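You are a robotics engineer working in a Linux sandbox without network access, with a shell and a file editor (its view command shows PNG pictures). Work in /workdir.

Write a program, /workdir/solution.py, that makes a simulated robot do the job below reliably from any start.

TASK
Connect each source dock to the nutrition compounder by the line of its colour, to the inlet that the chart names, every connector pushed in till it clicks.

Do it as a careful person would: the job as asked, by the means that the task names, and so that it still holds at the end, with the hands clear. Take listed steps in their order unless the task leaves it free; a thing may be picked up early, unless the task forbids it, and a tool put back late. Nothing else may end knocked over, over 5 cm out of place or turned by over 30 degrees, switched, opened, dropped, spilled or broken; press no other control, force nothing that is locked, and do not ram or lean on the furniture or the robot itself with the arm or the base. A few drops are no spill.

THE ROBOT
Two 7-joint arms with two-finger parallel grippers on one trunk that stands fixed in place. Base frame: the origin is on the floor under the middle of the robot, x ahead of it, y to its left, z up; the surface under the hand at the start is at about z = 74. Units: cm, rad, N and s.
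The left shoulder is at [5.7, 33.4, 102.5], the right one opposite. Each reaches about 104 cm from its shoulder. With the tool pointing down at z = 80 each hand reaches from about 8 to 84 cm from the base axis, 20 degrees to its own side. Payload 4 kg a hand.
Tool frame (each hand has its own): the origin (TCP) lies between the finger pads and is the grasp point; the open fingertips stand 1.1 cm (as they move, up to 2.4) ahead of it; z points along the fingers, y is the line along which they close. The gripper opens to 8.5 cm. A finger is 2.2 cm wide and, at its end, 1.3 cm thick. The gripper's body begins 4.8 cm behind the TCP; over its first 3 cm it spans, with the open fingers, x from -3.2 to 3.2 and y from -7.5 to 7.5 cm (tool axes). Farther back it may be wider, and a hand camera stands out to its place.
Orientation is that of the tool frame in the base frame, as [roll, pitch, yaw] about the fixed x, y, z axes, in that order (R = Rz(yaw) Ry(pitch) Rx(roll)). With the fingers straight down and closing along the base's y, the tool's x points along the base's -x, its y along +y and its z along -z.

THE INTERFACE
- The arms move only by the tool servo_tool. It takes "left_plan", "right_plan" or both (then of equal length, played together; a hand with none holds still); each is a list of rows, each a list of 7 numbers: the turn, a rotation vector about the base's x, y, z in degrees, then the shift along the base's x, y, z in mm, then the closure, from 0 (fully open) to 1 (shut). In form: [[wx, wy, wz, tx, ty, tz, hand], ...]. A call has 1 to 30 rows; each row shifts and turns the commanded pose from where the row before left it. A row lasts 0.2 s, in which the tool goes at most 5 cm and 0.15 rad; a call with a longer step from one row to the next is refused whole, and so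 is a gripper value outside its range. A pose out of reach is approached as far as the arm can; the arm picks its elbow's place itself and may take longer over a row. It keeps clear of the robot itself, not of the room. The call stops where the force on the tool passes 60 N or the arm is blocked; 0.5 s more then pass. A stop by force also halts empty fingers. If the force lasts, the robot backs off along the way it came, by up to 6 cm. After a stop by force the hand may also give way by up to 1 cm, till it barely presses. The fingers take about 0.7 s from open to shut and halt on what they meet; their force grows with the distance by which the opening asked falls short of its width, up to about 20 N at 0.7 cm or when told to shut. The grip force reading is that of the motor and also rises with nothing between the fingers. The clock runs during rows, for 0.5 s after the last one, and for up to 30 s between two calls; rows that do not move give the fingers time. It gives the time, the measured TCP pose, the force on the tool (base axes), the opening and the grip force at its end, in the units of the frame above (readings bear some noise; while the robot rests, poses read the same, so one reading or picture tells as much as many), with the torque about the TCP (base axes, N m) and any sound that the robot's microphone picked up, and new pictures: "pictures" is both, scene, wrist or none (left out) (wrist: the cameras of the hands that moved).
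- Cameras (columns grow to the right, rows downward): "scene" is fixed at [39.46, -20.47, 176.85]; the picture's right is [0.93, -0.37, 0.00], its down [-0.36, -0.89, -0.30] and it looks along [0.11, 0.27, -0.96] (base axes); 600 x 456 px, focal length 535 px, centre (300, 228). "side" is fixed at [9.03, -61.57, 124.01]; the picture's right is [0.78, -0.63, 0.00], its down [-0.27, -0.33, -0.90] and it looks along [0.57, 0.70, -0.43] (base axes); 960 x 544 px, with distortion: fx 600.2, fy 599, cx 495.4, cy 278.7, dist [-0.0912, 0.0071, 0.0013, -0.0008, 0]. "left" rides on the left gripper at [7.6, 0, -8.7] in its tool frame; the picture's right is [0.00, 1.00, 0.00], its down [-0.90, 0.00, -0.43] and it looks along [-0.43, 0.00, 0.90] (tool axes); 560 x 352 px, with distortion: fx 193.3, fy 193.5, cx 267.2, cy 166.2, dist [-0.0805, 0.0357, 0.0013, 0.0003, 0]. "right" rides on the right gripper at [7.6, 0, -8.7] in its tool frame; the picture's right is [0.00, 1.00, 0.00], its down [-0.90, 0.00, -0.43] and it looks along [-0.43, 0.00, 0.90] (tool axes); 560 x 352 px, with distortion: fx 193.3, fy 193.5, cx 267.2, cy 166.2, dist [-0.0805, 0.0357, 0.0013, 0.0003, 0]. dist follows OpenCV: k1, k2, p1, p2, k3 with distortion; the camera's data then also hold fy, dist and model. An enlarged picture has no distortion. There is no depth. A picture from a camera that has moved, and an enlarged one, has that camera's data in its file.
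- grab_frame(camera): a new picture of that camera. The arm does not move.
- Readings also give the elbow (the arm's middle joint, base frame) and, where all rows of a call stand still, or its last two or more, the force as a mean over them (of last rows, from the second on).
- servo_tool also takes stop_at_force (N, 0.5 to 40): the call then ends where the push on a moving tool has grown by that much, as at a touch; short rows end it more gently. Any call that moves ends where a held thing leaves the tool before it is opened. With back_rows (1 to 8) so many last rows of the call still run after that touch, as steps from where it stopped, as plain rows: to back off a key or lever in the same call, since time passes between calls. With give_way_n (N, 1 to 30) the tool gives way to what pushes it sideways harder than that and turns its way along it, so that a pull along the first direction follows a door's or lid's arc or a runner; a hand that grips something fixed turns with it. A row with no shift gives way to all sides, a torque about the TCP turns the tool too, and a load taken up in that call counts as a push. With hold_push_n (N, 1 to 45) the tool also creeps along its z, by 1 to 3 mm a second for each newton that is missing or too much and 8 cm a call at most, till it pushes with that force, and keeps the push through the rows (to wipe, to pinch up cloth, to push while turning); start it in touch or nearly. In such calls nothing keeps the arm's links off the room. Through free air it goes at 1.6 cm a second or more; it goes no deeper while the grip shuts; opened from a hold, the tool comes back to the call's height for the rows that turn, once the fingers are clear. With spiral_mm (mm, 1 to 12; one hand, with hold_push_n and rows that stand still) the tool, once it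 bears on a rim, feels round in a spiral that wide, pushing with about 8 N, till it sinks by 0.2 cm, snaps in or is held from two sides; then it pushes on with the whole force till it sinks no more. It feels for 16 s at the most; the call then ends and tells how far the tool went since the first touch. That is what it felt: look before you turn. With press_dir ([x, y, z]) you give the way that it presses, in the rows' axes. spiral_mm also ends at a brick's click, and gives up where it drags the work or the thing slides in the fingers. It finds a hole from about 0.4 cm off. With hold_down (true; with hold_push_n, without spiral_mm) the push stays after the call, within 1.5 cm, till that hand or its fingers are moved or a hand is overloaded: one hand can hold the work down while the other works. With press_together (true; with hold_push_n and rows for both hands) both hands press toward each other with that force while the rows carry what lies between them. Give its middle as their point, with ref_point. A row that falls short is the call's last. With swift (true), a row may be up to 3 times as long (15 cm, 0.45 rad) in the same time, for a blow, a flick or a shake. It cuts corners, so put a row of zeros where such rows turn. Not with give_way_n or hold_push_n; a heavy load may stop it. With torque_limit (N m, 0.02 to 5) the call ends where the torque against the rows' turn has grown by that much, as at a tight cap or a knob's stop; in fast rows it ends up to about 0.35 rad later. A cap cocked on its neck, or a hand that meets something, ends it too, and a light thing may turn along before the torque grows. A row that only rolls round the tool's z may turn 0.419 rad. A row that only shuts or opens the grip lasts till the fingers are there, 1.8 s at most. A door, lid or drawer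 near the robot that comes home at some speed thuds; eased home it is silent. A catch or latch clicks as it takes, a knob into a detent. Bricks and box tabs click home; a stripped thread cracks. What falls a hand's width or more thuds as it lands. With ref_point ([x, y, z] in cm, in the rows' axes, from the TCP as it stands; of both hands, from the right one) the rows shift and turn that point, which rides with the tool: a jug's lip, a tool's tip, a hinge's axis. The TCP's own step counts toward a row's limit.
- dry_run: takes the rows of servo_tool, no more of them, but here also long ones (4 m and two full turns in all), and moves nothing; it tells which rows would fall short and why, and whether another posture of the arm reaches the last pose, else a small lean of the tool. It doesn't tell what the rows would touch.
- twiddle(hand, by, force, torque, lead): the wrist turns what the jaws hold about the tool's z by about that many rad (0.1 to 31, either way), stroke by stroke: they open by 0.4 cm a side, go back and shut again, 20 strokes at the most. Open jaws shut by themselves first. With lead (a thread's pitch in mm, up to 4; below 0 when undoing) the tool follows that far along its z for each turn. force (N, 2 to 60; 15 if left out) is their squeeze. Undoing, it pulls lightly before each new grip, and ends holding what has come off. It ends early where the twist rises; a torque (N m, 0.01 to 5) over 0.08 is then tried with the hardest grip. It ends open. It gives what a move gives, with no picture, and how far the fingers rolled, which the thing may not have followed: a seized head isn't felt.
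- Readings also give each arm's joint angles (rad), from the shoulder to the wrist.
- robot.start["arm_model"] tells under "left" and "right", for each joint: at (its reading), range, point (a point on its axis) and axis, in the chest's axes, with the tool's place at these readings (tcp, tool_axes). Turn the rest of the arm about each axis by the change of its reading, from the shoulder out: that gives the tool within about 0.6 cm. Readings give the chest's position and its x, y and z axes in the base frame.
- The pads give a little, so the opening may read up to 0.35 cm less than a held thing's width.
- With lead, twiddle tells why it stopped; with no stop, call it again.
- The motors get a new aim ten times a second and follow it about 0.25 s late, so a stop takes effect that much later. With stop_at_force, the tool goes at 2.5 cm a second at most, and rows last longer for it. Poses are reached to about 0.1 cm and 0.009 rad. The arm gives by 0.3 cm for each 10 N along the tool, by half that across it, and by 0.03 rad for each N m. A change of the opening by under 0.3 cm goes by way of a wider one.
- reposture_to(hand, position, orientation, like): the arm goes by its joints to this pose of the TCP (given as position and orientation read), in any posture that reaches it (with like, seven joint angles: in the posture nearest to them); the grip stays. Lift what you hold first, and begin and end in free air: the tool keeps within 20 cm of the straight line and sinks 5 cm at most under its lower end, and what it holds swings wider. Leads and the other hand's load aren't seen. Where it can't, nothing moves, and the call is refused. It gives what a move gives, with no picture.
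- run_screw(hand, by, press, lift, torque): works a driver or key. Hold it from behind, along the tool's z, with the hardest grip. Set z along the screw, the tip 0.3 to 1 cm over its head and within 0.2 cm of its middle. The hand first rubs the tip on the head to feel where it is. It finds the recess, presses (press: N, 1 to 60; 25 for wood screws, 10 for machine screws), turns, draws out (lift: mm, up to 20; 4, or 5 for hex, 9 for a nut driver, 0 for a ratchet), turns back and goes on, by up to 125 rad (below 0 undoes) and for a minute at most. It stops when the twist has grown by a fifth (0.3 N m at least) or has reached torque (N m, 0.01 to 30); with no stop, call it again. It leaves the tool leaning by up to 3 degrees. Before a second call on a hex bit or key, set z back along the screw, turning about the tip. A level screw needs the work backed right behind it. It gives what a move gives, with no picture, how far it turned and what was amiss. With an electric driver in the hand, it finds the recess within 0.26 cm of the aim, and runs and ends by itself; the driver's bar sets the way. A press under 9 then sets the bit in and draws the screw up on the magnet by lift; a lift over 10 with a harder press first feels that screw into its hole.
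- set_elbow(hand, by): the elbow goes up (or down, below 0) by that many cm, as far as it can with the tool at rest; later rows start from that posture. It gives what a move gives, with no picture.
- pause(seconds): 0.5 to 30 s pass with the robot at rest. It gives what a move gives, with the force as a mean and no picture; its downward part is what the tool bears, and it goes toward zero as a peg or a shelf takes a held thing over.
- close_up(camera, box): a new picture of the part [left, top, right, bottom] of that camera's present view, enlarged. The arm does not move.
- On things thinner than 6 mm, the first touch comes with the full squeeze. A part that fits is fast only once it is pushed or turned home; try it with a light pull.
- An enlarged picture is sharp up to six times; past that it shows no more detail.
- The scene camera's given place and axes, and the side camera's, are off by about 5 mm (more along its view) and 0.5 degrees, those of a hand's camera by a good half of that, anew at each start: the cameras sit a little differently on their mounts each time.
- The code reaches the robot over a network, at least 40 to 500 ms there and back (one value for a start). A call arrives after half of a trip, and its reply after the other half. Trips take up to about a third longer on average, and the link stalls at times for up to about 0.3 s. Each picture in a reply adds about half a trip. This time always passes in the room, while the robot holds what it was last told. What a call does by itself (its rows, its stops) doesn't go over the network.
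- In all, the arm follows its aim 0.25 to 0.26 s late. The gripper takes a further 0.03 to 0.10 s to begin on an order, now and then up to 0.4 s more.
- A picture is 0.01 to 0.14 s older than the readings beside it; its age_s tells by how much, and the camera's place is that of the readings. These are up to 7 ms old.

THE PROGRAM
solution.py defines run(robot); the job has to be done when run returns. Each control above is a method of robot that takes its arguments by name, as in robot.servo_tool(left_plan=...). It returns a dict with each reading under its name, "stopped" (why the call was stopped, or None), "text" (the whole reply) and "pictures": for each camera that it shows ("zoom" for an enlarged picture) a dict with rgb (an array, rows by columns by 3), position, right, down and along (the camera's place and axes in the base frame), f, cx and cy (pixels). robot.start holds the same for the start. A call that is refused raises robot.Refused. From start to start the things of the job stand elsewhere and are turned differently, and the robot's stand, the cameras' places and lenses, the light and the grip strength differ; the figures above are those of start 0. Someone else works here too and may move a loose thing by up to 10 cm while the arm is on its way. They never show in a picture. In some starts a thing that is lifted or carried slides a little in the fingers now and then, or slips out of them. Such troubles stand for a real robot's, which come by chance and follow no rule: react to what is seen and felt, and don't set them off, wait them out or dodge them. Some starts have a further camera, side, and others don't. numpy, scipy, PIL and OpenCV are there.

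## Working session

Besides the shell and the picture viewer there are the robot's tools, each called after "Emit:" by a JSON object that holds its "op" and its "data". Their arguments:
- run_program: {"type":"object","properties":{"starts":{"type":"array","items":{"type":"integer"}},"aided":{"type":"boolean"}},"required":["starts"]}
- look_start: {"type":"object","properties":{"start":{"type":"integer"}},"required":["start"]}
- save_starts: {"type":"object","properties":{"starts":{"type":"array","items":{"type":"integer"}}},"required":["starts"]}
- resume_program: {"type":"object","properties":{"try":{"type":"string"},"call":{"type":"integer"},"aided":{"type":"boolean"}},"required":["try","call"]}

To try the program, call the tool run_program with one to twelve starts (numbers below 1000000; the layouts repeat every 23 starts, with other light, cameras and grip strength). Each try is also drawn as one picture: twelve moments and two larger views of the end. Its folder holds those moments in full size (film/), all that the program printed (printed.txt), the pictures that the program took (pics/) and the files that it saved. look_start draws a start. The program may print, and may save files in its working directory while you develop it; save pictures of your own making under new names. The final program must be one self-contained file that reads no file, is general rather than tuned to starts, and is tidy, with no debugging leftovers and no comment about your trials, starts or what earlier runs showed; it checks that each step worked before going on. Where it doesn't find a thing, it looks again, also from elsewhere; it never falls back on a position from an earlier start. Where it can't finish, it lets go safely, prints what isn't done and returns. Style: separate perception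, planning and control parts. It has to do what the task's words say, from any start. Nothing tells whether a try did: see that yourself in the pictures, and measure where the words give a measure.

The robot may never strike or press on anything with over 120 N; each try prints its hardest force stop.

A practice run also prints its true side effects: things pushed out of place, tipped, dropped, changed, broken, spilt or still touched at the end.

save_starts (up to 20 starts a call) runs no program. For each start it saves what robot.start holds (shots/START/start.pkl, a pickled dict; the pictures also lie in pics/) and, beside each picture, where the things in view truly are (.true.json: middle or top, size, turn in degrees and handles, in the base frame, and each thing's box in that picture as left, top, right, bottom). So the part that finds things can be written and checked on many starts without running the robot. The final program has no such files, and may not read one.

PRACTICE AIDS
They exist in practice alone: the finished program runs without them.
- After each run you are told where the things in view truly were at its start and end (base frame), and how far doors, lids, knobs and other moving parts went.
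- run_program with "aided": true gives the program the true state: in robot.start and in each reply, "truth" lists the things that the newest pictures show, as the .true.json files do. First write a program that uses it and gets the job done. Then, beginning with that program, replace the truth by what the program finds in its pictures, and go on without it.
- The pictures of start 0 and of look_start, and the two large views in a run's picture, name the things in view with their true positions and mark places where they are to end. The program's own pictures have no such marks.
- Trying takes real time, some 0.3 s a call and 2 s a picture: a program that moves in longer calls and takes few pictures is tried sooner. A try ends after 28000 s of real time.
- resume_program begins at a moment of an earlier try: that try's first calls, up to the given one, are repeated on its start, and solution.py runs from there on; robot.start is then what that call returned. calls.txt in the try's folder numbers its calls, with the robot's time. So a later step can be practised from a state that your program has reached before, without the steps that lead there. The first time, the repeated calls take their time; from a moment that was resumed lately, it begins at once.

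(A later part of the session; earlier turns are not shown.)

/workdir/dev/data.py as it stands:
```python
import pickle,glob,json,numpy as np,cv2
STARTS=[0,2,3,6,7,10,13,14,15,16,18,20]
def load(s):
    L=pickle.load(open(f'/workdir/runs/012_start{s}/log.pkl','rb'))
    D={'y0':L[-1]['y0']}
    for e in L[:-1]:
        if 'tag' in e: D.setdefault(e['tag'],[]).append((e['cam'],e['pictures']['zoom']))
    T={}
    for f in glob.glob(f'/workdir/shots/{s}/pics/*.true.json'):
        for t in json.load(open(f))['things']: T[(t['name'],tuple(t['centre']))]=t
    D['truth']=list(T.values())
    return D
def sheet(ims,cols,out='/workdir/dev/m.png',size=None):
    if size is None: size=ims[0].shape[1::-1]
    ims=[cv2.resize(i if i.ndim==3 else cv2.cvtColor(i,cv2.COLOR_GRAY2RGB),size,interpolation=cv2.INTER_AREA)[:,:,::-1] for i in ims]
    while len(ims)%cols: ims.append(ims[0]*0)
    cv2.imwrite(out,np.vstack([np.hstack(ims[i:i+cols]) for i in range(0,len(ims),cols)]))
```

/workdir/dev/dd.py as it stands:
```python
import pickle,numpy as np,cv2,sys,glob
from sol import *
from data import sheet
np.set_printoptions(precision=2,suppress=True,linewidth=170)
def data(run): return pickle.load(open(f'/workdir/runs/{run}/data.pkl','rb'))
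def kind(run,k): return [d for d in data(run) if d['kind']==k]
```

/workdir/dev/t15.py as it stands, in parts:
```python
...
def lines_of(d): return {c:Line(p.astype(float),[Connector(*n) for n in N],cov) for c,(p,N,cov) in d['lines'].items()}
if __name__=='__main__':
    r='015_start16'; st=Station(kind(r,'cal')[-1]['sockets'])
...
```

Emit:
{"op": "run_program", "data": {"starts": [16,15,3,9,11,12], "aided": true}}

```text
start 16: the program ran to its end; ended at 1412 s after 786 calls; force stops 0; side effects: none; picture: runs/016_start16/film.png
truly, at the start (base frame, cm): yellow line middle [55.9, -0.8, 74.3]; yellow connector middle [68.5, 3.6, 74.7], turned -102.0 degrees; yellow connector middle [65.5, -10.0, 74.7], turned -102.0 degrees; red line middle [55.6, 18.5, 74.3]; red connector middle [61.7, 28.0, 74.7], turned -53.0 degrees; red connector middle [70.0, 16.7, 74.7], turned -53.0 degrees; green line middle [64.9, -30.4, 74.3]; green connector middle [69.6, -18.0, 74.7], turned -53.0 degrees; green connector middle [78.1, -29.1, 74.7], turned -53.0 degrees; blue line middle [54.5, 19.8, 74.5]; blue connector middle [67.9, 24.9, 74.7], turned -110.0 degrees; blue connector middle [63.2, 11.7, 74.7], turned -110.0 degrees; amino acid bottle middle [76.3, 30.5, 87.9], turned -90.0 degrees; glucose bottle middle [76.3, 22.0, 87.9], turned -90.0 degrees; sterile water bottle middle [76.2, -20.5, 87.9], turned -90.0 degrees; saline bottle middle [76.2, -12.0, 87.9], turned -90.0 degrees
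truly, at the end (base frame, cm): yellow line middle [60.0, 18.8, 77.5]; yellow connector middle [70.1, 30.5, 79.0], turned -90.0 degrees; yellow connector middle [70.1, 7.2, 79.0], turned -91.0 degrees; red line middle [60.0, 13.8, 76.6]; red connector middle [70.1, 22.0, 79.1], turned -88.0 degrees; red connector middle [70.1, 2.8, 79.0], turned -90.0 degrees; green line middle [60.1, -0.2, 77.3]; green connector middle [70.1, 11.6, 79.0], turned -90.0 degrees; green connector middle [70.1, -12.0, 79.0], turned -90.0 degrees; blue line middle [59.9, -13.2, 77.3]; blue connector middle [70.1, -1.6, 79.0], turned -90.0 degrees; blue connector middle [70.1, -20.5, 79.0], turned -90.0 degrees
Looking again, as the red connector has to be gripped anew.
Looking again, as a finger came down on something.
Looking again, as the red line is no longer where it was.
Looking again, as the red connector has to be gripped anew.
Looking again, as a finger came down on something.
Looking again, as a finger came down on something.
Looking again, as the red connector has to be gripped anew.
Looking again, as the red line is no longer where it was.
Looking again, as the red line is no longer where it was.
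Looking again, as the red connector has to be gripped anew.
Looking again, as the red connector has to be gripped anew.
Looking again, as the red line is no longer where it was.
Looking again, as the red line is no longer where it was.
Looking again, as the fingers shut to 0.00 cm on what should be 0.5 cm wide.
Looking again, as the blue connector has to be gripped anew.
Looking again, as the blue connector has to be gripped anew.
All eight connectors have clicked in.

start 15: the program ran to its end; ended at 681 s after 387 calls; force stops 0; side effects: none; picture: runs/016_start15/film.png
truly, at the start (base frame, cm): yellow line middle [48.3, 4.1, 74.3]; yellow connector middle [60.8, 6.4, 74.7], turned -111.0 degrees; yellow connector middle [57.6, -4.1, 74.7], turned -99.0 degrees; red line middle [52.4, 46.6, 74.3]; red connector middle [65.0, 50.7, 74.7], turned -104.0 degrees; red connector middle [61.7, 37.1, 74.7], turned -104.0 degrees; green line middle [56.7, -23.5, 74.3]; green connector middle [61.2, -11.0, 74.7], turned -51.0 degrees; green connector middle [69.9, -21.9, 74.7], turned -51.0 degrees; blue line middle [47.7, 3.8, 74.5]; blue connector middle [53.3, 16.5, 74.7], turned -55.0 degrees; blue connector middle [61.8, 1.4, 74.7], turned -72.0 degrees; sterile water bottle middle [76.2, -15.5, 87.9], turned -90.0 degrees; amino acid bottle middle [76.3, 35.5, 87.9], turned -90.0 degrees; saline bottle middle [76.2, -7.0, 87.9], turned -90.0 degrees; glucose bottle middle [76.3, 27.0, 87.9], turned -90.0 degrees
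truly, at the end (base frame, cm): yellow line middle [60.1, 23.8, 77.8]; yellow connector middle [70.1, 12.2, 79.0], turned 90.0 degrees; yellow connector middle [70.2, 35.5, 79.0], turned 90.0 degrees; red line middle [59.7, 17.3, 76.6]; red connector middle [70.1, 27.0, 79.0], turned -90.0 degrees; red connector middle [70.2, 7.8, 79.0], turned -90.0 degrees; green line middle [60.2, 4.9, 77.0]; green connector middle [70.2, 16.6, 79.0], turned -90.0 degrees; green connector middle [70.1, -7.0, 79.0], turned -90.0 degrees; blue line middle [59.7, -5.6, 76.6]; blue connector middle [70.1, 3.4, 78.9], turned -90.0 degrees; blue connector middle [70.1, -15.5, 79.0], turned -90.0 degrees
All eight connectors have clicked in.

start 3: the program ran to its end; ended at 744 s after 395 calls; force stops 0; side effects: none; picture: runs/016_start3/film.png
truly, at the start (base frame, cm): yellow line middle [56.3, -20.5, 74.3]; yellow connector middle [67.3, -14.5, 74.7], turned -97.0 degrees; yellow connector middle [67.9, -26.9, 74.7], turned -89.0 degrees; red line middle [53.3, 19.1, 74.3]; red connector middle [60.7, 30.1, 74.7], turned -65.0 degrees; red connector middle [66.5, 17.4, 74.7], turned -65.0 degrees; green line middle [55.1, -19.1, 74.5]; green connector middle [70.8, -22.2, 74.7], turned -122.0 degrees; green connector middle [50.6, -33.7, 74.7], turned -168.0 degrees; blue line middle [54.6, -1.6, 74.3]; blue connector middle [65.4, 6.1, 74.7], turned -87.0 degrees; blue connector middle [66.3, -7.9, 74.7], turned -87.0 degrees; amino acid bottle middle [76.3, 15.5, 87.9], turned -90.0 degrees; glucose bottle middle [76.3, 7.0, 87.9], turned -90.0 degrees; saline bottle middle [76.2, -27.0, 87.9], turned -90.0 degrees; sterile water bottle middle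 [76.2, -35.5, 87.9], turned -90.0 degrees
truly, at the end (base frame, cm): yellow line middle [60.0, 3.7, 77.1]; yellow connector middle [70.1, 15.5, 78.9], turned -90.0 degrees; yellow connector middle [70.1, -7.8, 79.0], turned -90.0 degrees; red line middle [59.7, -2.9, 76.4]; red connector middle [70.1, 7.0, 79.0], turned -90.0 degrees; red connector middle [70.1, -12.2, 79.0], turned -90.0 degrees; green line middle [60.2, -15.0, 77.0]; green connector middle [70.1, -3.4, 79.0], turned -90.0 degrees; green connector middle [70.1, -27.0, 79.0], turned -90.0 degrees; blue line middle [59.6, -25.9, 76.8]; blue connector middle [70.1, -16.6, 79.0], turned -90.0 degrees; blue connector middle [70.1, -35.5, 79.0], turned -90.0 degrees
All eight connectors have clicked in.

start 9: the program ran to its end; ended at 814 s after 467 calls; force stops 0; side effects: none; picture: runs/016_start9/film.png
truly, at the start (base frame, cm): yellow line middle [50.9, -9.0, 74.4]; yellow connector middle [63.4, -5.2, 74.8], turned -106.0 degrees; yellow connector middle [60.2, -18.8, 74.7], turned -105.0 degrees; red line middle [61.7, 35.4, 74.3]; red connector middle [74.9, 33.6, 74.7], turned -129.0 degrees; red connector middle [66.1, 22.8, 74.7], turned -129.0 degrees; green line middle [56.1, -28.1, 74.3]; green connector middle [67.4, -21.1, 74.7], turned -90.0 degrees; green connector middle [67.4, -35.1, 74.7], turned -90.0 degrees; blue line middle [50.7, 1.7, 74.5]; blue connector middle [58.6, 12.0, 74.7], turned -70.0 degrees; blue connector middle [64.0, -0.8, 74.8], turned -71.0 degrees; glucose bottle middle [76.3, 17.0, 87.9], turned -90.0 degrees; saline bottle middle [76.3, -17.0, 87.9], turned -90.0 degrees; sterile water bottle middle [76.3, -25.5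, 87.9], turned -90.0 degrees; amino acid bottle middle [76.3, 25.5, 87.9], turned -90.0 degrees
truly, at the end (base frame, cm): yellow line middle [60.1, 13.7, 77.0]; yellow connector middle [70.1, 25.5, 79.0], turned -90.0 degrees; yellow connector middle [70.1, 2.2, 79.0], turned -90.0 degrees; red line middle [59.8, 7.0, 76.6]; red connector middle [70.1, 17.0, 79.1], turned -89.0 degrees; red connector middle [70.2, -2.2, 79.0], turned -90.0 degrees; green line middle [60.6, -5.1, 76.5]; green connector middle [70.1, 6.6, 79.0], turned -89.0 degrees; green connector middle [70.1, -17.0, 79.0], turned -89.0 degrees; blue line middle [59.6, -16.0, 76.8]; blue connector middle [70.1, -6.6, 79.0], turned -90.0 degrees; blue connector middle [70.1, -25.5, 79.0], turned -90.0 degrees
All eight connectors have clicked in.

start 11: the program ran to its end; ended at 633 s after 373 calls; force stops 0; side effects: none; picture: runs/016_start11/film.png
truly, at the start (base frame, cm): yellow line middle [56.3, 2.9, 74.3]; yellow connector middle [68.5, 8.2, 74.7], turned -98.0 degrees; yellow connector middle [66.5, -5.6, 74.7], turned -98.0 degrees; red line middle [43.3, 21.1, 74.5]; red connector middle [49.5, 32.7, 74.7], turned -60.0 degrees; red connector middle [56.8, 20.7, 74.8], turned -62.0 degrees; green line middle [56.3, -36.6, 74.3]; green connector middle [67.5, -29.4, 74.7], turned -89.0 degrees; green connector middle [67.8, -43.4, 74.7], turned -89.0 degrees; blue line middle [51.3, 18.2, 74.4]; blue connector middle [64.6, 18.7, 74.7], turned -119.0 degrees; blue connector middle [57.7, 6.6, 74.8], turned -119.0 degrees; saline bottle middle [76.3, -17.0, 87.9], turned -90.0 degrees; sterile water bottle middle [76.3, -25.5, 87.9], turned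 -90.0 degrees; glucose bottle middle [76.3, 17.0, 87.9], turned -90.0 degrees; amino acid bottle middle [76.3, 25.5, 87.9], turned -90.0 degrees
truly, at the end (base frame, cm): yellow line middle [60.0, 13.7, 77.4]; yellow connector middle [70.1, 25.5, 79.0], turned -90.0 degrees; yellow connector middle [70.1, 2.2, 79.0], turned -90.0 degrees; red line middle [59.7, 7.2, 76.6]; red connector middle [70.1, 17.0, 79.0], turned -90.0 degrees; red connector middle [70.1, -2.2, 79.0], turned -90.0 degrees; green line middle [60.2, -5.1, 77.0]; green connector middle [70.1, 6.6, 79.0], turned -90.0 degrees; green connector middle [70.1, -17.0, 79.0], turned -90.0 degrees; blue line middle [59.5, -16.0, 76.9]; blue connector middle [70.1, -6.6, 79.0], turned -90.0 degrees; blue connector middle [70.1, -25.5, 79.0], turned -90.0 degrees
All eight connectors have clicked in.

start 12: the program ran to its end; ended at 896 s after 508 calls; force stops 0; side effects: none; picture: runs/016_start12/film.png
truly, at the start (base frame, cm): yellow line middle [46.2, -4.2, 74.3]; yellow connector middle [55.9, 4.9, 74.8], turned -79.0 degrees; yellow connector middle [58.7, -8.8, 74.7], turned -79.0 degrees; red line middle [54.8, 15.7, 74.3]; red connector middle [64.3, 25.0, 74.7], turned -77.0 degrees; red connector middle [67.4, 11.3, 74.7], turned -77.0 degrees; green line middle [49.3, -28.9, 74.3]; green connector middle [62.3, -26.1, 74.7], turned -110.0 degrees; green connector middle [57.6, -39.3, 74.7], turned -110.0 degrees; blue line middle [53.3, 10.5, 74.4]; blue connector middle [65.1, 16.7, 74.7], turned -99.0 degrees; blue connector middle [62.9, 2.9, 74.7], turned -99.0 degrees; saline bottle middle [76.2, -17.0, 87.9], turned -90.0 degrees; sterile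 water bottle middle [76.2, -25.5, 87.9], turned -90.0 degrees; glucose bottle middle [76.2, 17.0, 87.9], turned -90.0 degrees; amino acid bottle middle [76.2, 25.5, 87.9], turned -90.0 degrees
truly, at the end (base frame, cm): yellow line middle [60.1, 13.7, 77.1]; yellow connector middle [70.1, 25.5, 79.0], turned -89.0 degrees; yellow connector middle [70.1, 2.2, 79.0], turned -90.0 degrees; red line middle [59.9, 7.1, 76.6]; red connector middle [70.1, 17.0, 79.1], turned -90.0 degrees; red connector middle [70.1, -2.2, 79.0], turned -90.0 degrees; green line middle [60.4, -5.0, 76.5]; green connector middle [70.1, 6.6, 79.0], turned -90.0 degrees; green connector middle [70.2, -17.0, 79.0], turned -90.0 degrees; blue line middle [60.1, -17.0, 76.9]; blue connector middle [70.2, -6.6, 79.0], turned -90.0 degrees; blue connector middle [70.1, -25.5, 78.9], turned -90.0 degrees
Looking again, as the right hand was stopped: stopped in row 8 (right hand): the force on the tool changed by as much as was asked; the commanded pose now lies on the row's line, as far along as the tool got.
Looking again, as the green line is no longer where it was.
Looking again, as the green line is no longer where it was.
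All eight connectors have clicked in.
```

```bash
cd /workdir; cat > dev/lg.sh <<'E'
grep -v '  #' /workdir/runs/$1/dbg.txt | grep -E "${2:-LINES|STEP|HELD|PUSH|SETB|LYING}" | sed 's/array//g; s/moved \[[^]]*\]//; s/ left to go.*//; s/  */ /g; s/, *2\.[0-9]*\])/])/g' | cut -c1-${3:-140}
E
sh dev/lg.sh 016_start16
```

```text
 70.7 LINES 2.2s r*[(-1, 12, 40), (-9, 23, 30)] y[(-3, -1, -10), (-6, -15, -10)] g[(-2, -23, 30), (7, -34, 40)] b[(-4, 20, -20), (-8, 7, -10
 70.7 STEP 1.1s ('Shift', 'green', 'right') (([-10.5 , -39.24]), ([-39. , -28. ]), False)
 90.5 LINES 0.5s r[] y[] g[(7, -34, 40)] b[]
 112.2 LINES 1.8s r*[(-9, 23, 30), (-1, 12, 40)] y[(-3, -1, -10), (-6, -15, -10)] g[(-22, -24, -20), (-22, -33, 10)] b[(-4, 20, -10), (-8, 7
 112.2 STEP 0.6s ('Shift', 'yellow', 'left') (([-20.89, -4.48]), ([-39. , 51. ]), False)
 124.2 LINES 0.6s r[] y[(-4, -1, -170)] g[] b[(-8, 7, -20)]
 154.0 LINES 1.9s r*[(-1, 12, 40), (-9, 23, 40)] y[(-24, 61, 10), (-22, 50, 20)] g[(-22, -24, -20), (-22, -33, 10)] b[(-4, 20, -20), (-8, 7,
 154.0 STEP 2.6s ('Shift', 'blue', 'right') (([-22.5 , 16.3 ]), ([-39. , -51. ]), False)
 170.1 LINES 0.5s r*[] y[] g[] b[(-9, 7, 140)]
 199.5 LINES 1.9s r[(-19, -55, 40), (-28, -43, 50)] y[(-24, 61, 10), (-22, 50, 20)] g[(-22, -24, -20), (-23, -33, 10)] b*[(-42, -43, 110), (
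 199.5 STEP 2.7s ('Shift', 'red', 'right') (([-36.56, -57.16]), ([-39. , -0. ]), False)
 210.0 LINES 0.6s r[(-28, -43, -120)] y[] g[] b*[]
 240.3 LINES 2.4s r[(-24, -4, -30), (-28, -14, -10)] y[(-24, 61, 10), (-22, 50, 20)] g[(-22, -24, -20), (-22, -33, 10)] b[(-26, -43, -10), (
 240.3 STEP 0.6s ('Shift', 'red', 'left') (([-38.57, 3.39]), ([-39. , 28. ]), False)
 252.9 LINES 0.5s r[(-25, -3, 150)] y[] g[] b[]
 279.8 LINES 1.6s r[(-29, 40, 100), (-21, 20, 30)] y[(-24, 61, 10), (-22, 50, 20)] g[(-22, -24, -20), (-23, -33, 10)] b[(-26, -43, -10), (-4
 279.8 STEP 0.2s ('Shift', 'blue', 'right') (([-41.06, -55.38]), ([-39. , -51. ]), False)
 286.2 LINES 0.4s r[] y[] g[] b[]
 307.6 LINES 1.7s r[(-21, 20, 30), (-29, 39, 100)] y[(-24, 61, 10), (-22, 50, 20)] g[(-22, -24, -20), (-22, -33, 10)] b[(-20, -49, -50), (-2
 307.6 STEP 0.2s ('Plug', 'red', 'right') (([-20.04, 21.04, 0.75]), 2)
 320.0 LINES 0.4s r*[(-21, 20, 20)] y[] g[] b[]
 320.0 LYING red met 0.91 pitch 0.0 ERR [-0.05 0.01 0.02] yaw 0.2 pitch 0.0 true 0
 329.3 HELD red met 0.72 pitch -0.0 ERR [ 0.03 -0.03 -0.06] yaw 0.3 pitch -0.0 true 0
 349.0 PUSH [-0. 8.4] snaps 1 grip 38.7
 360.2 LINES 2.0s r[(-23, 22, -170)] y[(-24, 61, 10), (-22, 50, 20)] g[(-22, -24, -20), (-22, -33, 10)] b[(-20, -49, -50), (-28, -45, 40)]
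 360.2 STEP 0.6s ('Shift', 'red', 'left') (([-22.58, 15.57]), ([-22. , 12.82]), True)
 369.6 LINES 0.4s r[(-23, 21, 150)] y[] g[] b[]
 392.8 LINES 2.5s r*[(-16, 20, 120)] y[(-24, 61, 10), (-22, 50, 20)] g[(-22, -24, -20), (-22, -33, 10)] b[(-20, -49, -50), (-28, -45, 40)]
 392.8 STEP 0.2s ('Plug', 'red', 'left') (([-16.28, 20.93, 0.75]), 'red')
 404.0 LINES 0.5s r[(-16, 20, 70)] y[] g[] b[]
 404.0 LYING red met 0.71 pitch 0.0 ERR [-0.23 0.8 -0.48] yaw -1.4 pitch 0.0 true -31
 414.3 HELD red met 0.40 pitch -18.4 ERR [ 0.87 -0.03 -0.57] yaw 9.4 pitch -18.4 true -26
 421.2 SETBACK the red connector has to be gripped anew
 430.3 LINES 2.1s r[(-18, 16, 110)] y[(-24, 61, 10), (-22, 50, 20)] g[(-22, -24, -20), (-23, -33, 10)] b[(-20, -50, -50), (-28, -45, 40)]
 430.3 STEP 0.1s ('Plug', 'red', 'left') (([-18.62, 17.32, 0.75]), 'red')
 441.0 LINES 0.4s r[(-19, 16, 40)] y[] g[] b[]
 441.0 LYING red met 0.81 pitch 0.0 ERR [-0.35 0.38 -0.68] yaw -15.6 pitch 0.0 true -37
 446.1 SETBACK a finger came down on something
 455.7 LINES 2.0s r[(-19, 19, 110)] y[(-24, 61, 10), (-22, 50, 20)] g[(-22, -33, 10), (-22, -25, -20)] b[(-20, -49, -50), (-28, -45, 40)]
 455.7 STEP 0.7s ('Shift', 'red', 'left') (([-17.23, 14.54]), ([-22. , 15.82]), True)
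 466.4 LINES 0.6s r[(-19, 21, 90)] y[] g[] b[]
 466.4 SETBACK the red line is no longer where it was
 475.9 LINES 2.3s r[(-19, 20, 120)] y[(-24, 61, 10), (-22, 50, 20)] g[(-22, -24, -20), (-23, -33, 10)] b[(-20, -49, -50), (-28, -45, 40)]
 475.9 STEP 0.5s ('Shift', 'red', 'left') (([-20.79, 16.41]), ([-22. , 15.82]), True)
 485.2 LINES 0.5s r[(-19, 21, 120)] y[] g[] b[]
 510.2 LINES 2.1s r[(-21, 19, 120)] y[(-24, 61, 10), (-22, 50, 20)] g*[(-22, -24, -20), (-23, -33, 10)] b[(-20, -49, -50), (-28, -45, 40)]
 510.2 STEP 0.1s ('Plug', 'red', 'left') (([-21.81, 20.1 , 0.75]), 'red')
 521.1 LINES 0.5s r[(-22, 20, 80)] y[] g[] b[]
 521.1 LYING red met 0.75 pitch 0.0 ERR [-0.21 0.18 -0.48] yaw 2.0 pitch 0.0 true -31
 532.5 HELD red met 0.45 pitch -8.5 ERR [ 0.09 -0.04 -0.11] yaw 12.9 pitch -8.5 true -21
 539.1 SETBACK the red connector has to be gripped anew
 548.4 LINES 2.3s r[(-19, 15, 110)] y[(-24, 61, 10), (-22, 50, 20)] g[(-23, -33, 10), (-22, -24, -20)] b[(-20, -49, -50), (-28, -45, 40)]
 548.4 STEP 0.1s ('Plug', 'red', 'left') (([-19.65, 16.05, 0.75]), 'red')
 559.4 LINES 0.6s r[(-20, 16, 40)] y[] g[] b[]
 559.4 LYING red met 0.70 pitch 0.0 ERR [-0.01 0.83 -0.68] yaw -22.8 pitch 0.0 true -38
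 565.1 SETBACK a finger came down on something
 574.6 LINES 1.7s r[(-20, 15, 100)] y[(-24, 61, 10), (-22, 50, 20)] g[(-22, -33, 10), (-22, -24, -10)] b[(-20, -49, -50), (-28, -45, 40)]
 574.6 STEP 0.4s ('Shift', 'red', 'left') (([-24.22, 10.95]), ([-22. , 12.82]), True)
 582.9 LINES 0.5s r[(-20, 16, 100)] y[] g[] b[]
 608.2 LINES 2.5s r[(-15, 17, 100), (-15, 19, 20)] y[(-24, 61, 10), (-22, 50, 20)] g*[(-22, -24, -20), (-22, -33, 10)] b[(-20, -49, -50), (-
 608.2 STEP 0.1s ('Plug', 'red', 'left') (([-15.72, 18.26, 0.75]), 'red')
 619.0 LINES 0.6s r[(-16, 18, 30)] y*[] g[] b[]
 619.0 LYING red met 0.78 pitch 0.0 ERR [-0.19 0.68 -0.68] yaw -24.5 pitch 0.0 true -37
 624.8 SETBACK a finger came down on something
 633.6 LINES 2.1s r[(-16, 18, 100)] y[(-24, 61, 10), (-21, 50, 20)] g[(-23, -33, 10), (-22, -24, -20)] b[(-20, -50, -50), (-28, -45, 40)]
 633.6 STEP 0.1s ('Plug', 'red', 'left') (([-16.33, 19.38, 0.75]), 'red')
 643.9 LINES 0.5s r[(-17, 19, 50)] y[] g[] b[]
 643.9 LYING red met 0.78 pitch 0.0 ERR [-0.26 0.25 -0.48] yaw -4.0 pitch 0.0 true -31
 654.6 HELD red met 0.24 pitch -6.3 ERR [ 0.21 -0.01 -0.38] yaw 6.4 pitch -6.3 true -27
 661.5 SETBACK the red connector has to be gripped anew
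 670.4 LINES 1.7s r[(-18, 17, 100), (-18, 19, -90)] y[(-24, 61, 10), (-22, 50, 20)] g[(-22, -33, 10), (-22, -24, -10)] b[(-20, -49, -50), (-
 670.4 STEP 0.4s ('Shift', 'red', 'left') (([-16.98, 12.13]), ([-22. , 15.82]), True)
 680.4 LINES 0.4s r[(-18, 17, 60)] y[] g[] b[]
 680.4 SETBACK the red line is no longer where it was
 689.3 LINES 2.1s r[(-18, 16, 110), (-18, 18, 40)] y[(-24, 61, 10), (-22, 50, 20)] g[(-22, -24, -20), (-23, -33, 10)] b[(-20, -49, -50), (-2
 689.3 STEP 0.5s ('Shift', 'red', 'left') (([-21.73, 14.23]), ([-22. , 15.82]), True)
 698.2 LINES 0.4s r[(-18, 17, 110)] y[] g[] b[]
 698.2 SETBACK the red line is no longer where it was
 706.5 LINES 2.2s r[(-18, 17, 110)] y[(-24, 61, 10), (-22, 50, 20)] g[(-23, -33, 10), (-22, -24, -20)] b[(-20, -49, -50), (-28, -45, 40)]
 706.5 STEP 0.6s ('Shift', 'red', 'left') (([-17.7 , 16.5 ]), ([-22. , 15.82]), True)
 717.1 LINES 0.5s r[(-18, 17, 70)] y[] g[] b[]
 717.1 LYING red met 0.76 pitch 0.0 ERR [-0.11 0.47 -0.68] yaw 15.3 pitch 0.0 true -37
 744.5 LINES 2.3s r[(-21, 15, 110)] y[(-24, 61, 10), (-22, 50, 20)] g[(-22, -24, -20), (-23, -33, 10)] b[(-20, -49, -50), (-28, -45, 40)]
 744.5 STEP 0.1s ('Plug', 'red', 'left') (([-21.21, 16.37, 0.75]), 'red')
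 755.4 LINES 0.5s r[(-21, 16, 60)] y[] g[] b[]
 755.4 LYING red met 0.82 pitch 0.0 ERR [-0.29 0.19 -0.48] yaw -3.8 pitch 0.0 true -31
 766.2 HELD red met 0.24 pitch -4.6 ERR [ 0.12 0.01 -0.32] yaw 5.2 pitch -4.6 true -27
 773.1 SETBACK the red connector has to be gripped anew
 781.8 LINES 1.9s r[(-18, 14, 90)] y[(-24, 61, 10), (-22, 50, 20)] g[(-22, -33, 10), (-22, -24, -20)] b[(-20, -50, -50), (-28, -45, 40)]
 781.8 STEP 0.1s ('Plug', 'red', 'left') (([-17.79, 15.09, 0.75]), 'red')
 792.0 LINES 0.5s r[(-18, 15, 10)] y[] g[] b[]
 792.0 LYING red met 0.77 pitch 0.0 ERR [ 0.12 0.68 -0.78] yaw -44.5 pitch 0.0 true -42
 802.8 HELD red met 0.24 pitch -20.0 ERR [ 1.02 -0.01 -0.52] yaw -37.0 pitch -20.0 true -33
 809.5 SETBACK the red connector has to be gripped anew
 818.3 LINES 1.6s r[(-19, 13, 90), (-19, 15, -90)] y[(-24, 61, 10), (-22, 50, 20)] g*[(-22, -33, 10), (-22, -24, -10)] b[(-20, -49, -50), (-
 818.3 STEP 0.3s ('Shift', 'red', 'left') (([-18.84, 8.55]), ([-22. , 12.82]), True)
 827.5 LINES 0.6s r*[(-20, 14, 30)] y[] g[] b[]
 827.5 SETBACK the red line is no longer where it was
 836.6 LINES 2.1s r[(-19, 13, 100), (-19, 15, 20)] y[(-24, 61, 10), (-22, 50, 20)] g[(-22, -24, -20), (-23, -33, 10)] b[(-20, -49, -50), (-2
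 836.6 STEP 0.6s ('Shift', 'red', 'left') (([-23. , 12.41]), ([-22. , 12.82]), True)
 845.8 LINES 0.6s r[(-19, 14, 70)] y[] g[] b[]
 845.8 SETBACK the red line is no longer where it was
 854.4 LINES 1.6s r[(-19, 13, 100)] y[(-24, 61, 10), (-22, 50, 20)] g[(-23, -33, 10), (-22, -24, -20)] b[(-20, -50, -50), (-28, -45, 40)]
 854.4 STEP 0.4s ('Shift', 'red', 'left') (([-22. , 7.12]), ([-22. , 12.82]), True)
 863.1 LINES 0.4s r[(-19, 14, 70)] y[] g[] b[]
 869.4 SETBACK the fingers shut to 0.00 cm on what should be 0.5 cm wide
 877.8 LINES 1.6s r[(-19, 14, 70)] y[(-24, 61, 10), (-22, 50, 20)] g*[(-23, -33, 10), (-22, -24, -10)] b[(-20, -49, -50), (-28, -45, 40)]
 877.8 STEP 0.4s ('Shift', 'red', 'left') (([-18.73, 14.46]), ([-22. , 12.82]), True)
 886.3 LINES 0.4s r[(-19, 15, 40)] y[] g[] b[]
 886.3 LYING red met 0.89 pitch 0.0 ERR [ 0.02 0.13 -0.28] yaw -6.7 pitch 0.0 true -24
 911.5 LINES 1.4s r[(-21, 13, 80)] y[(-24, 61, 10), (-22, 50, 20)] g[(-22, -24, -20), (-22, -33, 10)] b[(-20, -49, -50), (-28, -45, 40)]
 911.5 STEP 0.1s ('Plug', 'red', 'left') (([-21.12, 14.07, 0.75]), 'red')
 920.9 LINES 0.4s r[(-21, 14, 40)] y[] g[] b[]
 920.9 LYING red met 0.75 pitch 0.0 ERR [ 0.39 0.63 -0.38] yaw -22.0 pitch 0.0 true -26
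 930.3 HELD red met 0.47 pitch -15.1 ERR [ 0.75 0. -0.45] yaw -14.3 pitch -15.1 true -23
 949.3 PUSH [-0.22 5.5 ] snaps 1 grip 38.4
 966.7 PUSH [-0.01 14.5 ] snaps 2 grip 38.8
 975.4 LINES 1.6s r[] y[(-24, 61, 10), (-22, 50, 20)] g[(-22, -25, -20), (-23, -33, 10)] b[(-20, -49, -50), (-28, -45, 40)]
 975.4 STEP 0.1s ('Plug', 'green', 'left') (([-20.95, -24.97, 0.75]), 0)
 988.1 LINES 0.4s r[] y[] g[(-22, -33, 10), (-22, -25, -20)] b[(-19, -50, -40)]
 988.1 LYING green met 0.92 pitch 0.0 ERR [-0.09 0.08 0.02] yaw -0.6 pitch 0.0 true 0
 997.9 HELD green met 0.77 pitch -0.6 ERR [0.09 0.04 0.02] yaw -0.1 pitch -0.6 true 0
1016.5 PUSH [-0.07 8.2 ] snaps 3 grip 38.9
1026.3 LINES 1.6s r*[] y[(-24, 61, 10), (-22, 50, 20)] g[(-22, -17, -90)] b[(-20, -49, -50), (-28, -45, 40)]
1026.3 STEP 0.1s ('Plug', 'green', 'right') (([-22.38, -18.65, 0.75]), 'green')
1036.6 LINES 0.5s r[] y[] g[(-22, -17, -90)] b[]
1036.6 LYING green met 0.90 pitch 0.0 ERR [-0.02 0.12 0.02] yaw -1.2 pitch 0.0 true 0
1048.1 HELD green met 0.72 pitch -1.7 ERR [-0.11 -0. -0.04] yaw 0.7 pitch -1.7 true 0
1066.6 PUSH [0.16 9.7 ] snaps 4 grip 38.8
1075.3 LINES 1.5s r*[] y[(-24, 61, 10), (-22, 50, 20)] g*[] b[(-20, -49, -50), (-28, -45, 40)]
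1075.3 STEP 0.1s ('Plug', 'yellow', 'left') (([-20.38, 50.6 , 0.75]), 1)
1081.6 LINES 0.4s r[] y[(-24, 61, 10), (-21, 50, 20)] g[] b[]
1081.6 LYING yellow met 0.92 pitch 0.0 ERR [-0.05 -0.02 0.02] yaw 0.3 pitch 0.0 true 0
1093.6 HELD yellow met 0.73 pitch -0.4 ERR [ 0.03 -0. -0.01] yaw -0.1 pitch -0.4 true 1
1113.3 PUSH [-0.11 8.8 ] snaps 5 grip 38.9
1121.3 LINES 2.1s r*[] y[(-23, 25, 80)] g*[] b[(-20, -49, -50), (-28, -45, 40)]
1121.3 STEP 0.1s ('Plug', 'yellow', 'left') (([-22.6 , 26.38, 0.75]), 'yellow')
1130.4 LINES 0.4s r[] y[(-23, 25, 80)] g[] b[]
1130.4 LYING yellow met 0.90 pitch 0.0 ERR [-0.07 -0.12 0.02] yaw 0.2 pitch 0.0 true 0
1141.5 HELD yellow met 0.72 pitch -1.2 ERR [0.01 0.02 0.02] yaw -0.6 pitch -1.2 true 0
1159.3 PUSH [0.12 8.7 ] snaps 6 grip 38.7
1166.3 LINES 1.4s r*[] y[] g*[] b[(-20, -49, -50), (-28, -45, 40)]
1166.3 STEP 0.1s ('Plug', 'blue', 'right') (([-26.61, -44.26, 0.75]), 3)
1174.7 LINES 0.4s r[] y[] g[] b[(-20, -49, -50), (-28, -45, 40)]
1174.7 LYING blue met 0.85 pitch 0.0 ERR [-0.13 -0.01 0.02] yaw -0.4 pitch 0.0 true 0
1187.5 HELD blue met 0.46 pitch -6.0 ERR [-0.66 -0.06 0.4 ] yaw -0.3 pitch -6.0 true -6
1195.8 SETBACK the blue connector has to be gripped anew
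1204.8 LINES 1.4s r*[] y[] g*[] b[(-16, -30, -90), (-19, -22, -20)]
1204.8 STEP 0.1s ('Plug', 'blue', 'left') (([-18.22, -22.69, 0.75]), 3)
1216.9 LINES 0.4s r[] y[] g[] b[(-16, -31, -100), (-19, -22, -20)]
1216.9 LYING blue met 0.84 pitch 0.0 ERR [-0.03 0.06 0.02] yaw -0.8 pitch 0.0 true 0
1228.2 HELD blue met 0.43 pitch 0.1 ERR [ 0.05 0.02 -0. ] yaw 0.1 pitch 0.1 true 1
1235.5 SETBACK the blue connector has to be gripped anew
1246.2 LINES 1.5s r*[] y[(-13, 23, -90)] g*[] b[(-17, -31, -100), (-20, -23, -20)]
1246.2 STEP 0.2s ('Shift', 'blue', 'right') (([-32.84, -17.71]), ([-39. , -51. ]), False)
1256.4 LINES 0.4s r[] y[] g[] b[(-19, -23, -20), (-17, -30, 110)]
1285.1 LINES 1.7s r*[] y[] g*[] b[(-17, -53, -60), (-36, -65, -80)]
1285.1 STEP 0.1s ('Plug', 'blue', 'right') (([-16.62, -53.83, 0.75]), 3)
1295.8 LINES 0.4s r[] y[] g[] b[(-17, -52, -50)]
1295.8 LYING blue met 0.91 pitch 0.0 ERR [-0.08 0.17 0.02] yaw -0.8 pitch 0.0 true 0
1308.4 HELD blue met 0.78 pitch -0.3 ERR [ 0.01 -0.03 -0.07] yaw 0.6 pitch -0.3 true 1
1328.9 PUSH [-0. 8.7] snaps 7 grip 38.5
1339.6 LINES 1.5s r*[] y[] g*[] b[(-22, -31, -90)]
1339.6 STEP 0.1s ('Plug', 'blue', 'right') (([-22.3 , -32.25, 0.75]), 'blue')
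1349.2 LINES 0.4s r[] y[] g[] b[(-22, -31, -90)]
1349.2 LYING blue met 0.91 pitch 0.0 ERR [-0.04 0.13 0.02] yaw -0.9 pitch 0.0 true 0
1360.9 HELD blue met 0.70 pitch -1.0 ERR [-0.04 -0.01 0.07] yaw -0.1 pitch -1.0 true 1
1381.8 PUSH [ 0.03 10. ] snaps 8 grip 39.0
```

```bash
cd /workdir && sh dev/lg.sh 016_start12 'LINES|STEP|SETB|PUSH' | head -50; echo;  sh dev/lg.sh 016_start9 'STEP|PUSH'
```

```text
 70.1 LINES 2.2s r*[(-7, 25, 10), (-4, 11, 10)] y[(-13, -9, 10), (-15, 5, 10)] g[(-9, -26, -20), (-14, -39, -20)] b*[(-8, 3, -10), (-6, 17, 
 70.1 STEP 0.9s ('Shift', 'green', 'right') (([-27.15, -26.49]), ([-39. , -28. ]), False)
 93.0 LINES 0.6s r[] y[] g[(-14, -39, -20)] b[]
 110.3 SETBACK reposture_to was refused: it found no way there; nothing moved
 114.1 LINES 1.6s r*[(-7, 25, 10), (-4, 11, 10)] y[(-13, -9, 10), (-15, 5, 10)] g[(-26, -32, -60), (-22, -33, 0)] b*[(-6, 17, -10), (-8, 3, 
 114.1 STEP 0.5s ('Shift', 'yellow', 'left') (([-30.8 , -4.43]), ([-39. , 51. ]), False)
 127.6 LINES 0.4s r[] y[(-17, 5, -150), (-15, -10, 80)] g[] b*[]
 164.2 LINES 2.3s r*[(-4, 11, 10), (-7, 26, 20)] y[(-23, 58, 0), (-22, 53, 40)] g[(-26, -32, -60), (-22, -33, 0)] b[(-6, 17, -10), (-9, 3, -
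 164.2 STEP 0.7s ('Shift', 'blue', 'right') (([-23.16, 9.75]), ([-39. , -51. ]), False)
 177.5 LINES 0.6s r*[(-5, 11, -170)] y[] g[] b[(-9, 3, -10)]
 207.9 LINES 2.4s r[(-7, 25, 10), (-4, 11, 10)] y[(-23, 58, 0), (-22, 52, 40)] g[(-25, -32, -60), (-22, -33, 0)] b[(-28, -62, -30), (-24, -5
 207.9 STEP 0.5s ('Shift', 'red', 'left') (([-22.61, 15.33]), ([-39. , 28. ]), False)
 220.6 LINES 0.5s r[(-8, 25, -150)] y*[] g[] b[]
 243.4 LINES 2.4s r[(-24, 32, -60), (-22, 24, 50)] y[(-23, 58, 0), (-22, 53, 40)] g[(-25, -32, -60), (-22, -33, 0)] b[(-28, -62, -30), (-24,
 243.4 STEP 0.2s ('Plug', 'green', 'left') (([-24.8 , -33.17, 0.75]), 0)
 256.5 LINES 0.5s r[] y[] g[(-25, -33, -60), (-22, -33, 10)] b[]
 287.3 PUSH [ 0.05 11.8 ] snaps 1 grip 40.7
 297.3 LINES 1.6s r[(-22, 24, 50), (-24, 31, -60)] y[(-23, 58, 0), (-22, 52, 40)] g[] b[(-28, -62, -30), (-24, -57, -70)]
 297.3 STEP 0.4s ('Shift', 'green', 'right') (([-11.82, -0.98]), ([-22. , -11.42]), True)
 315.9 LINES 0.6s r[] y[] g[] b[]
 327.6 SETBACK the right hand was stopped: stopped in row 8 (right hand): the force on the tool changed by as much as was asked; the command
 385.5 LINES 2.1s r[(-22, 24, 50), (-24, 32, -70)] y[(-23, 58, 0), (-22, 53, 40)] g[(-9, 6, 20), (-5, 8, 60)] b[(-28, -62, -30), (-24, -57, 
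 385.5 STEP 0.2s ('Plug', 'green', 'left') (([-8.19, 6.37, 0.75]), 0)
 397.3 LINES 0.6s r[] y[] g[(-5, 8, 60), (-9, 6, 20)] b[]
 425.9 PUSH [0.02 8.79] snaps 2 grip 41.4
 435.8 LINES 1.5s r[(-22, 24, 50), (-24, 32, -60)] y[(-23, 58, 0), (-22, 53, 40)] g[(-1, 9, 60)] b[(-24, -57, -60), (-28, -62, -30)]
 435.8 STEP 0.2s ('Shift', 'green', 'left') (([-8.51, 4.02]), ([-22. , -8.42]), True)
 446.6 LINES 0.4s r[] y[] g[(-1, 9, 50)] b[]
 446.6 SETBACK the green line is no longer where it was
 455.3 LINES 1.7s r[(-24, 32, -70), (-22, 24, 50)] y[(-23, 58, 0), (-22, 53, 40)] g[(-1, 9, 70)] b[(-28, -62, -30), (-24, -57, -70)]
 455.3 STEP 0.4s ('Shift', 'green', 'left') (([-11.33, 9.3 ]), ([-22. , -8.42]), True)
 471.0 LINES 0.4s r[(-22, 24, 40)] y[] g[(-1, 8, -160)] b[]
 471.0 SETBACK the green line is no longer where it was
 485.6 LINES 1.6s r[(-22, 24, 50), (-24, 32, -50)] y[(-23, 58, 0), (-22, 53, 40)] g[(-1, 9, 60)] b[(-28, -62, -30), (-24, -57, -70)]
 485.6 STEP 0.2s ('Shift', 'green', 'left') (([-7.43, 0.24]), ([-22. , -8.42]), True)
 496.6 LINES 0.6s r[] y[] g[] b[]
 526.8 LINES 2.1s r[(-22, 24, 50), (-24, 32, -60)] y[(-23, 58, 0), (-22, 53, 40)] g[(-11, -11, -40)] b[(-28, -62, -30), (-24, -57, -60)]
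 526.8 STEP 0.1s ('Plug', 'green', 'right') (([-10.14, -11.69, 0.75]), 'green')
 536.2 LINES 0.5s r[] y[] g[(-11, -11, -40)] b[]
 565.8 PUSH [0.07 9.3 ] snaps 3 grip 40.3
 572.5 LINES 1.9s r[(-22, 24, 50), (-24, 32, -60)] y[(-23, 58, 0), (-22, 53, 40)] g[] b[(-28, -62, -30), (-24, -57, -70)]
 572.5 STEP 0.2s ('Plug', 'red', 'right') (([-20.99, 25.18, 0.75]), 2)
 585.2 LINES 0.5s r[(-24, 32, -70), (-22, 24, 50)] y[(-22, 53, 30)] g[] b[]
 615.5 PUSH [-0.14 9.3 ] snaps 4 grip 41.0
 627.2 LINES 2.2s r[(-21, 24, 60)] y[(-23, 58, 0), (-22, 52, 40)] g*[] b[(-24, -57, -70), (-28, -62, -30)]
 627.2 STEP 0.1s ('Plug', 'red', 'left') (([-19.95, 24.89, 0.75]), 'red')
 636.2 LINES 0.5s r[(-20, 24, 40)] y[] g[] b[]
 669.6 PUSH [-0.37 10.3 ] snaps 5 grip 40.8
 677.6 LINES 1.9s r[] y[(-23, 58, 0), (-22, 53, 40)] g*[] b[(-24, -57, -60), (-28, -62, -30)]
 677.6 STEP 0.2s ('Plug', 'blue', 'right') (([-23.55, -58.58, 0.75]), 3)

 70.4 STEP 1.0s ('Shift', 'green', 'right') (([-20.78, -27.46]), ([-39. , -28. ]), False)
 113.7 STEP 0.8s ('Shift', 'red', 'left') (([-13.34, 40.17]), ([-39. , 28. ]), False)
 144.0 STEP 0.8s ('Shift', 'green', 'right') (([-37.6 , -33.24]), ([-39. , -28. ]), False)
 173.8 STEP 1.5s ('Shift', 'blue', 'right') (([-26.05, -0.15]), ([-39. , -51. ]), False)
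 215.3 STEP 1.8s ('Shift', 'green', 'right') (([-37.31, -34.12]), ([-39. , -28. ]), False)
 245.9 STEP 0.6s ('Shift', 'green', 'right') (([-37.48, -20.51]), ([-39. , -28. ]), False)
 279.8 STEP 0.3s ('Shift', 'yellow', 'left') (([-25.2 , -6.39]), ([-39. , 51. ]), False)
 323.5 STEP 0.4s ('Shift', 'red', 'left') (([-39.53, 26.52]), ([-39. , 28. ]), False)
 360.7 STEP 0.2s ('Plug', 'green', 'right') (([-26.77, -30.85, 0.75]), 0)
 406.2 PUSH [-0.14 9.1 ] snaps 1 grip 23.9
 418.2 STEP 0.1s ('Plug', 'green', 'right') (([-24.32, -22.51, 0.75]), 'green')
 460.3 PUSH [0.12 8.1 ] snaps 2 grip 24.0
 468.7 STEP 0.2s ('Plug', 'red', 'right') (([-21.33, 24.39, 0.75]), 2)
 509.4 PUSH [0.11 8.2 ] snaps 3 grip 24.6
 519.8 STEP 0.1s ('Plug', 'red', 'left') (([-21.53, 22.35, 0.75]), 'red')
 558.8 PUSH [-0.07 8.9 ] snaps 4 grip 23.7
 566.1 STEP 0.5s ('Shift', 'blue', 'right') (([-39.67, -51.39]), ([-39. , -51. ]), False)
 599.4 STEP 0.1s ('Plug', 'blue', 'right') (([-22.33, -56.94, 0.75]), 3)
 639.2 PUSH [-0.01 8.3 ] snaps 5 grip 23.6
 647.1 STEP 0.1s ('Plug', 'blue', 'right') (([-25.22, -30.52, 0.75]), 'blue')
 688.0 PUSH [0.14 9. ] snaps 6 grip 23.7
 695.3 STEP 0.2s ('Plug', 'yellow', 'left') (([-20.86, 52.54, 0.75]), 1)
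 734.3 PUSH [0.11 8.5 ] snaps 7 grip 23.6
 744.4 STEP 0.1s ('Plug', 'yellow', 'left') (([-22.93, 26. , 0.75]), 'yellow')
 785.0 PUSH [0.14 8.6 ] snaps 8 grip 23.6
```

```bash
cd /workdir/dev && cat > t17.py <<'E'
from dd import *
def survey(r,t,i):
    d=min([d for d in kind(r,'lines') if len(d['views'])==4],key=lambda d:abs(d['t']-t)); im=d['views'][i][0]['rgb'].copy(); cv2.putText(im,'%s %d'%(r,d['t']),(5,20),0,.6,(255,255,255),2); return im
def close(r,t):
    d=min([d for d in kind(r,'lines') if len(d['views'])==1],key=lambda d:abs(d['t']-t)); im=d['views'][0][0]['rgb'].copy(); cv2.putText(im,'%s %d'%(r,d['t']),(5,20),0,.6,(255,255,255),2); return im
if __name__=='__main__':
    a,b='016_start16','016_start12'
    sheet([survey(a,199,3),survey(a,240,3),survey(a,307,0),survey(a,360,0),survey(a,392,0),close(a,404),survey(a,430,0),close(a,441),close(a,466),survey(b,243,3),survey(b,297,0),survey(b,435,0)],3,size=(520,326))
E
python t17.py
```

```text
(no output)
```

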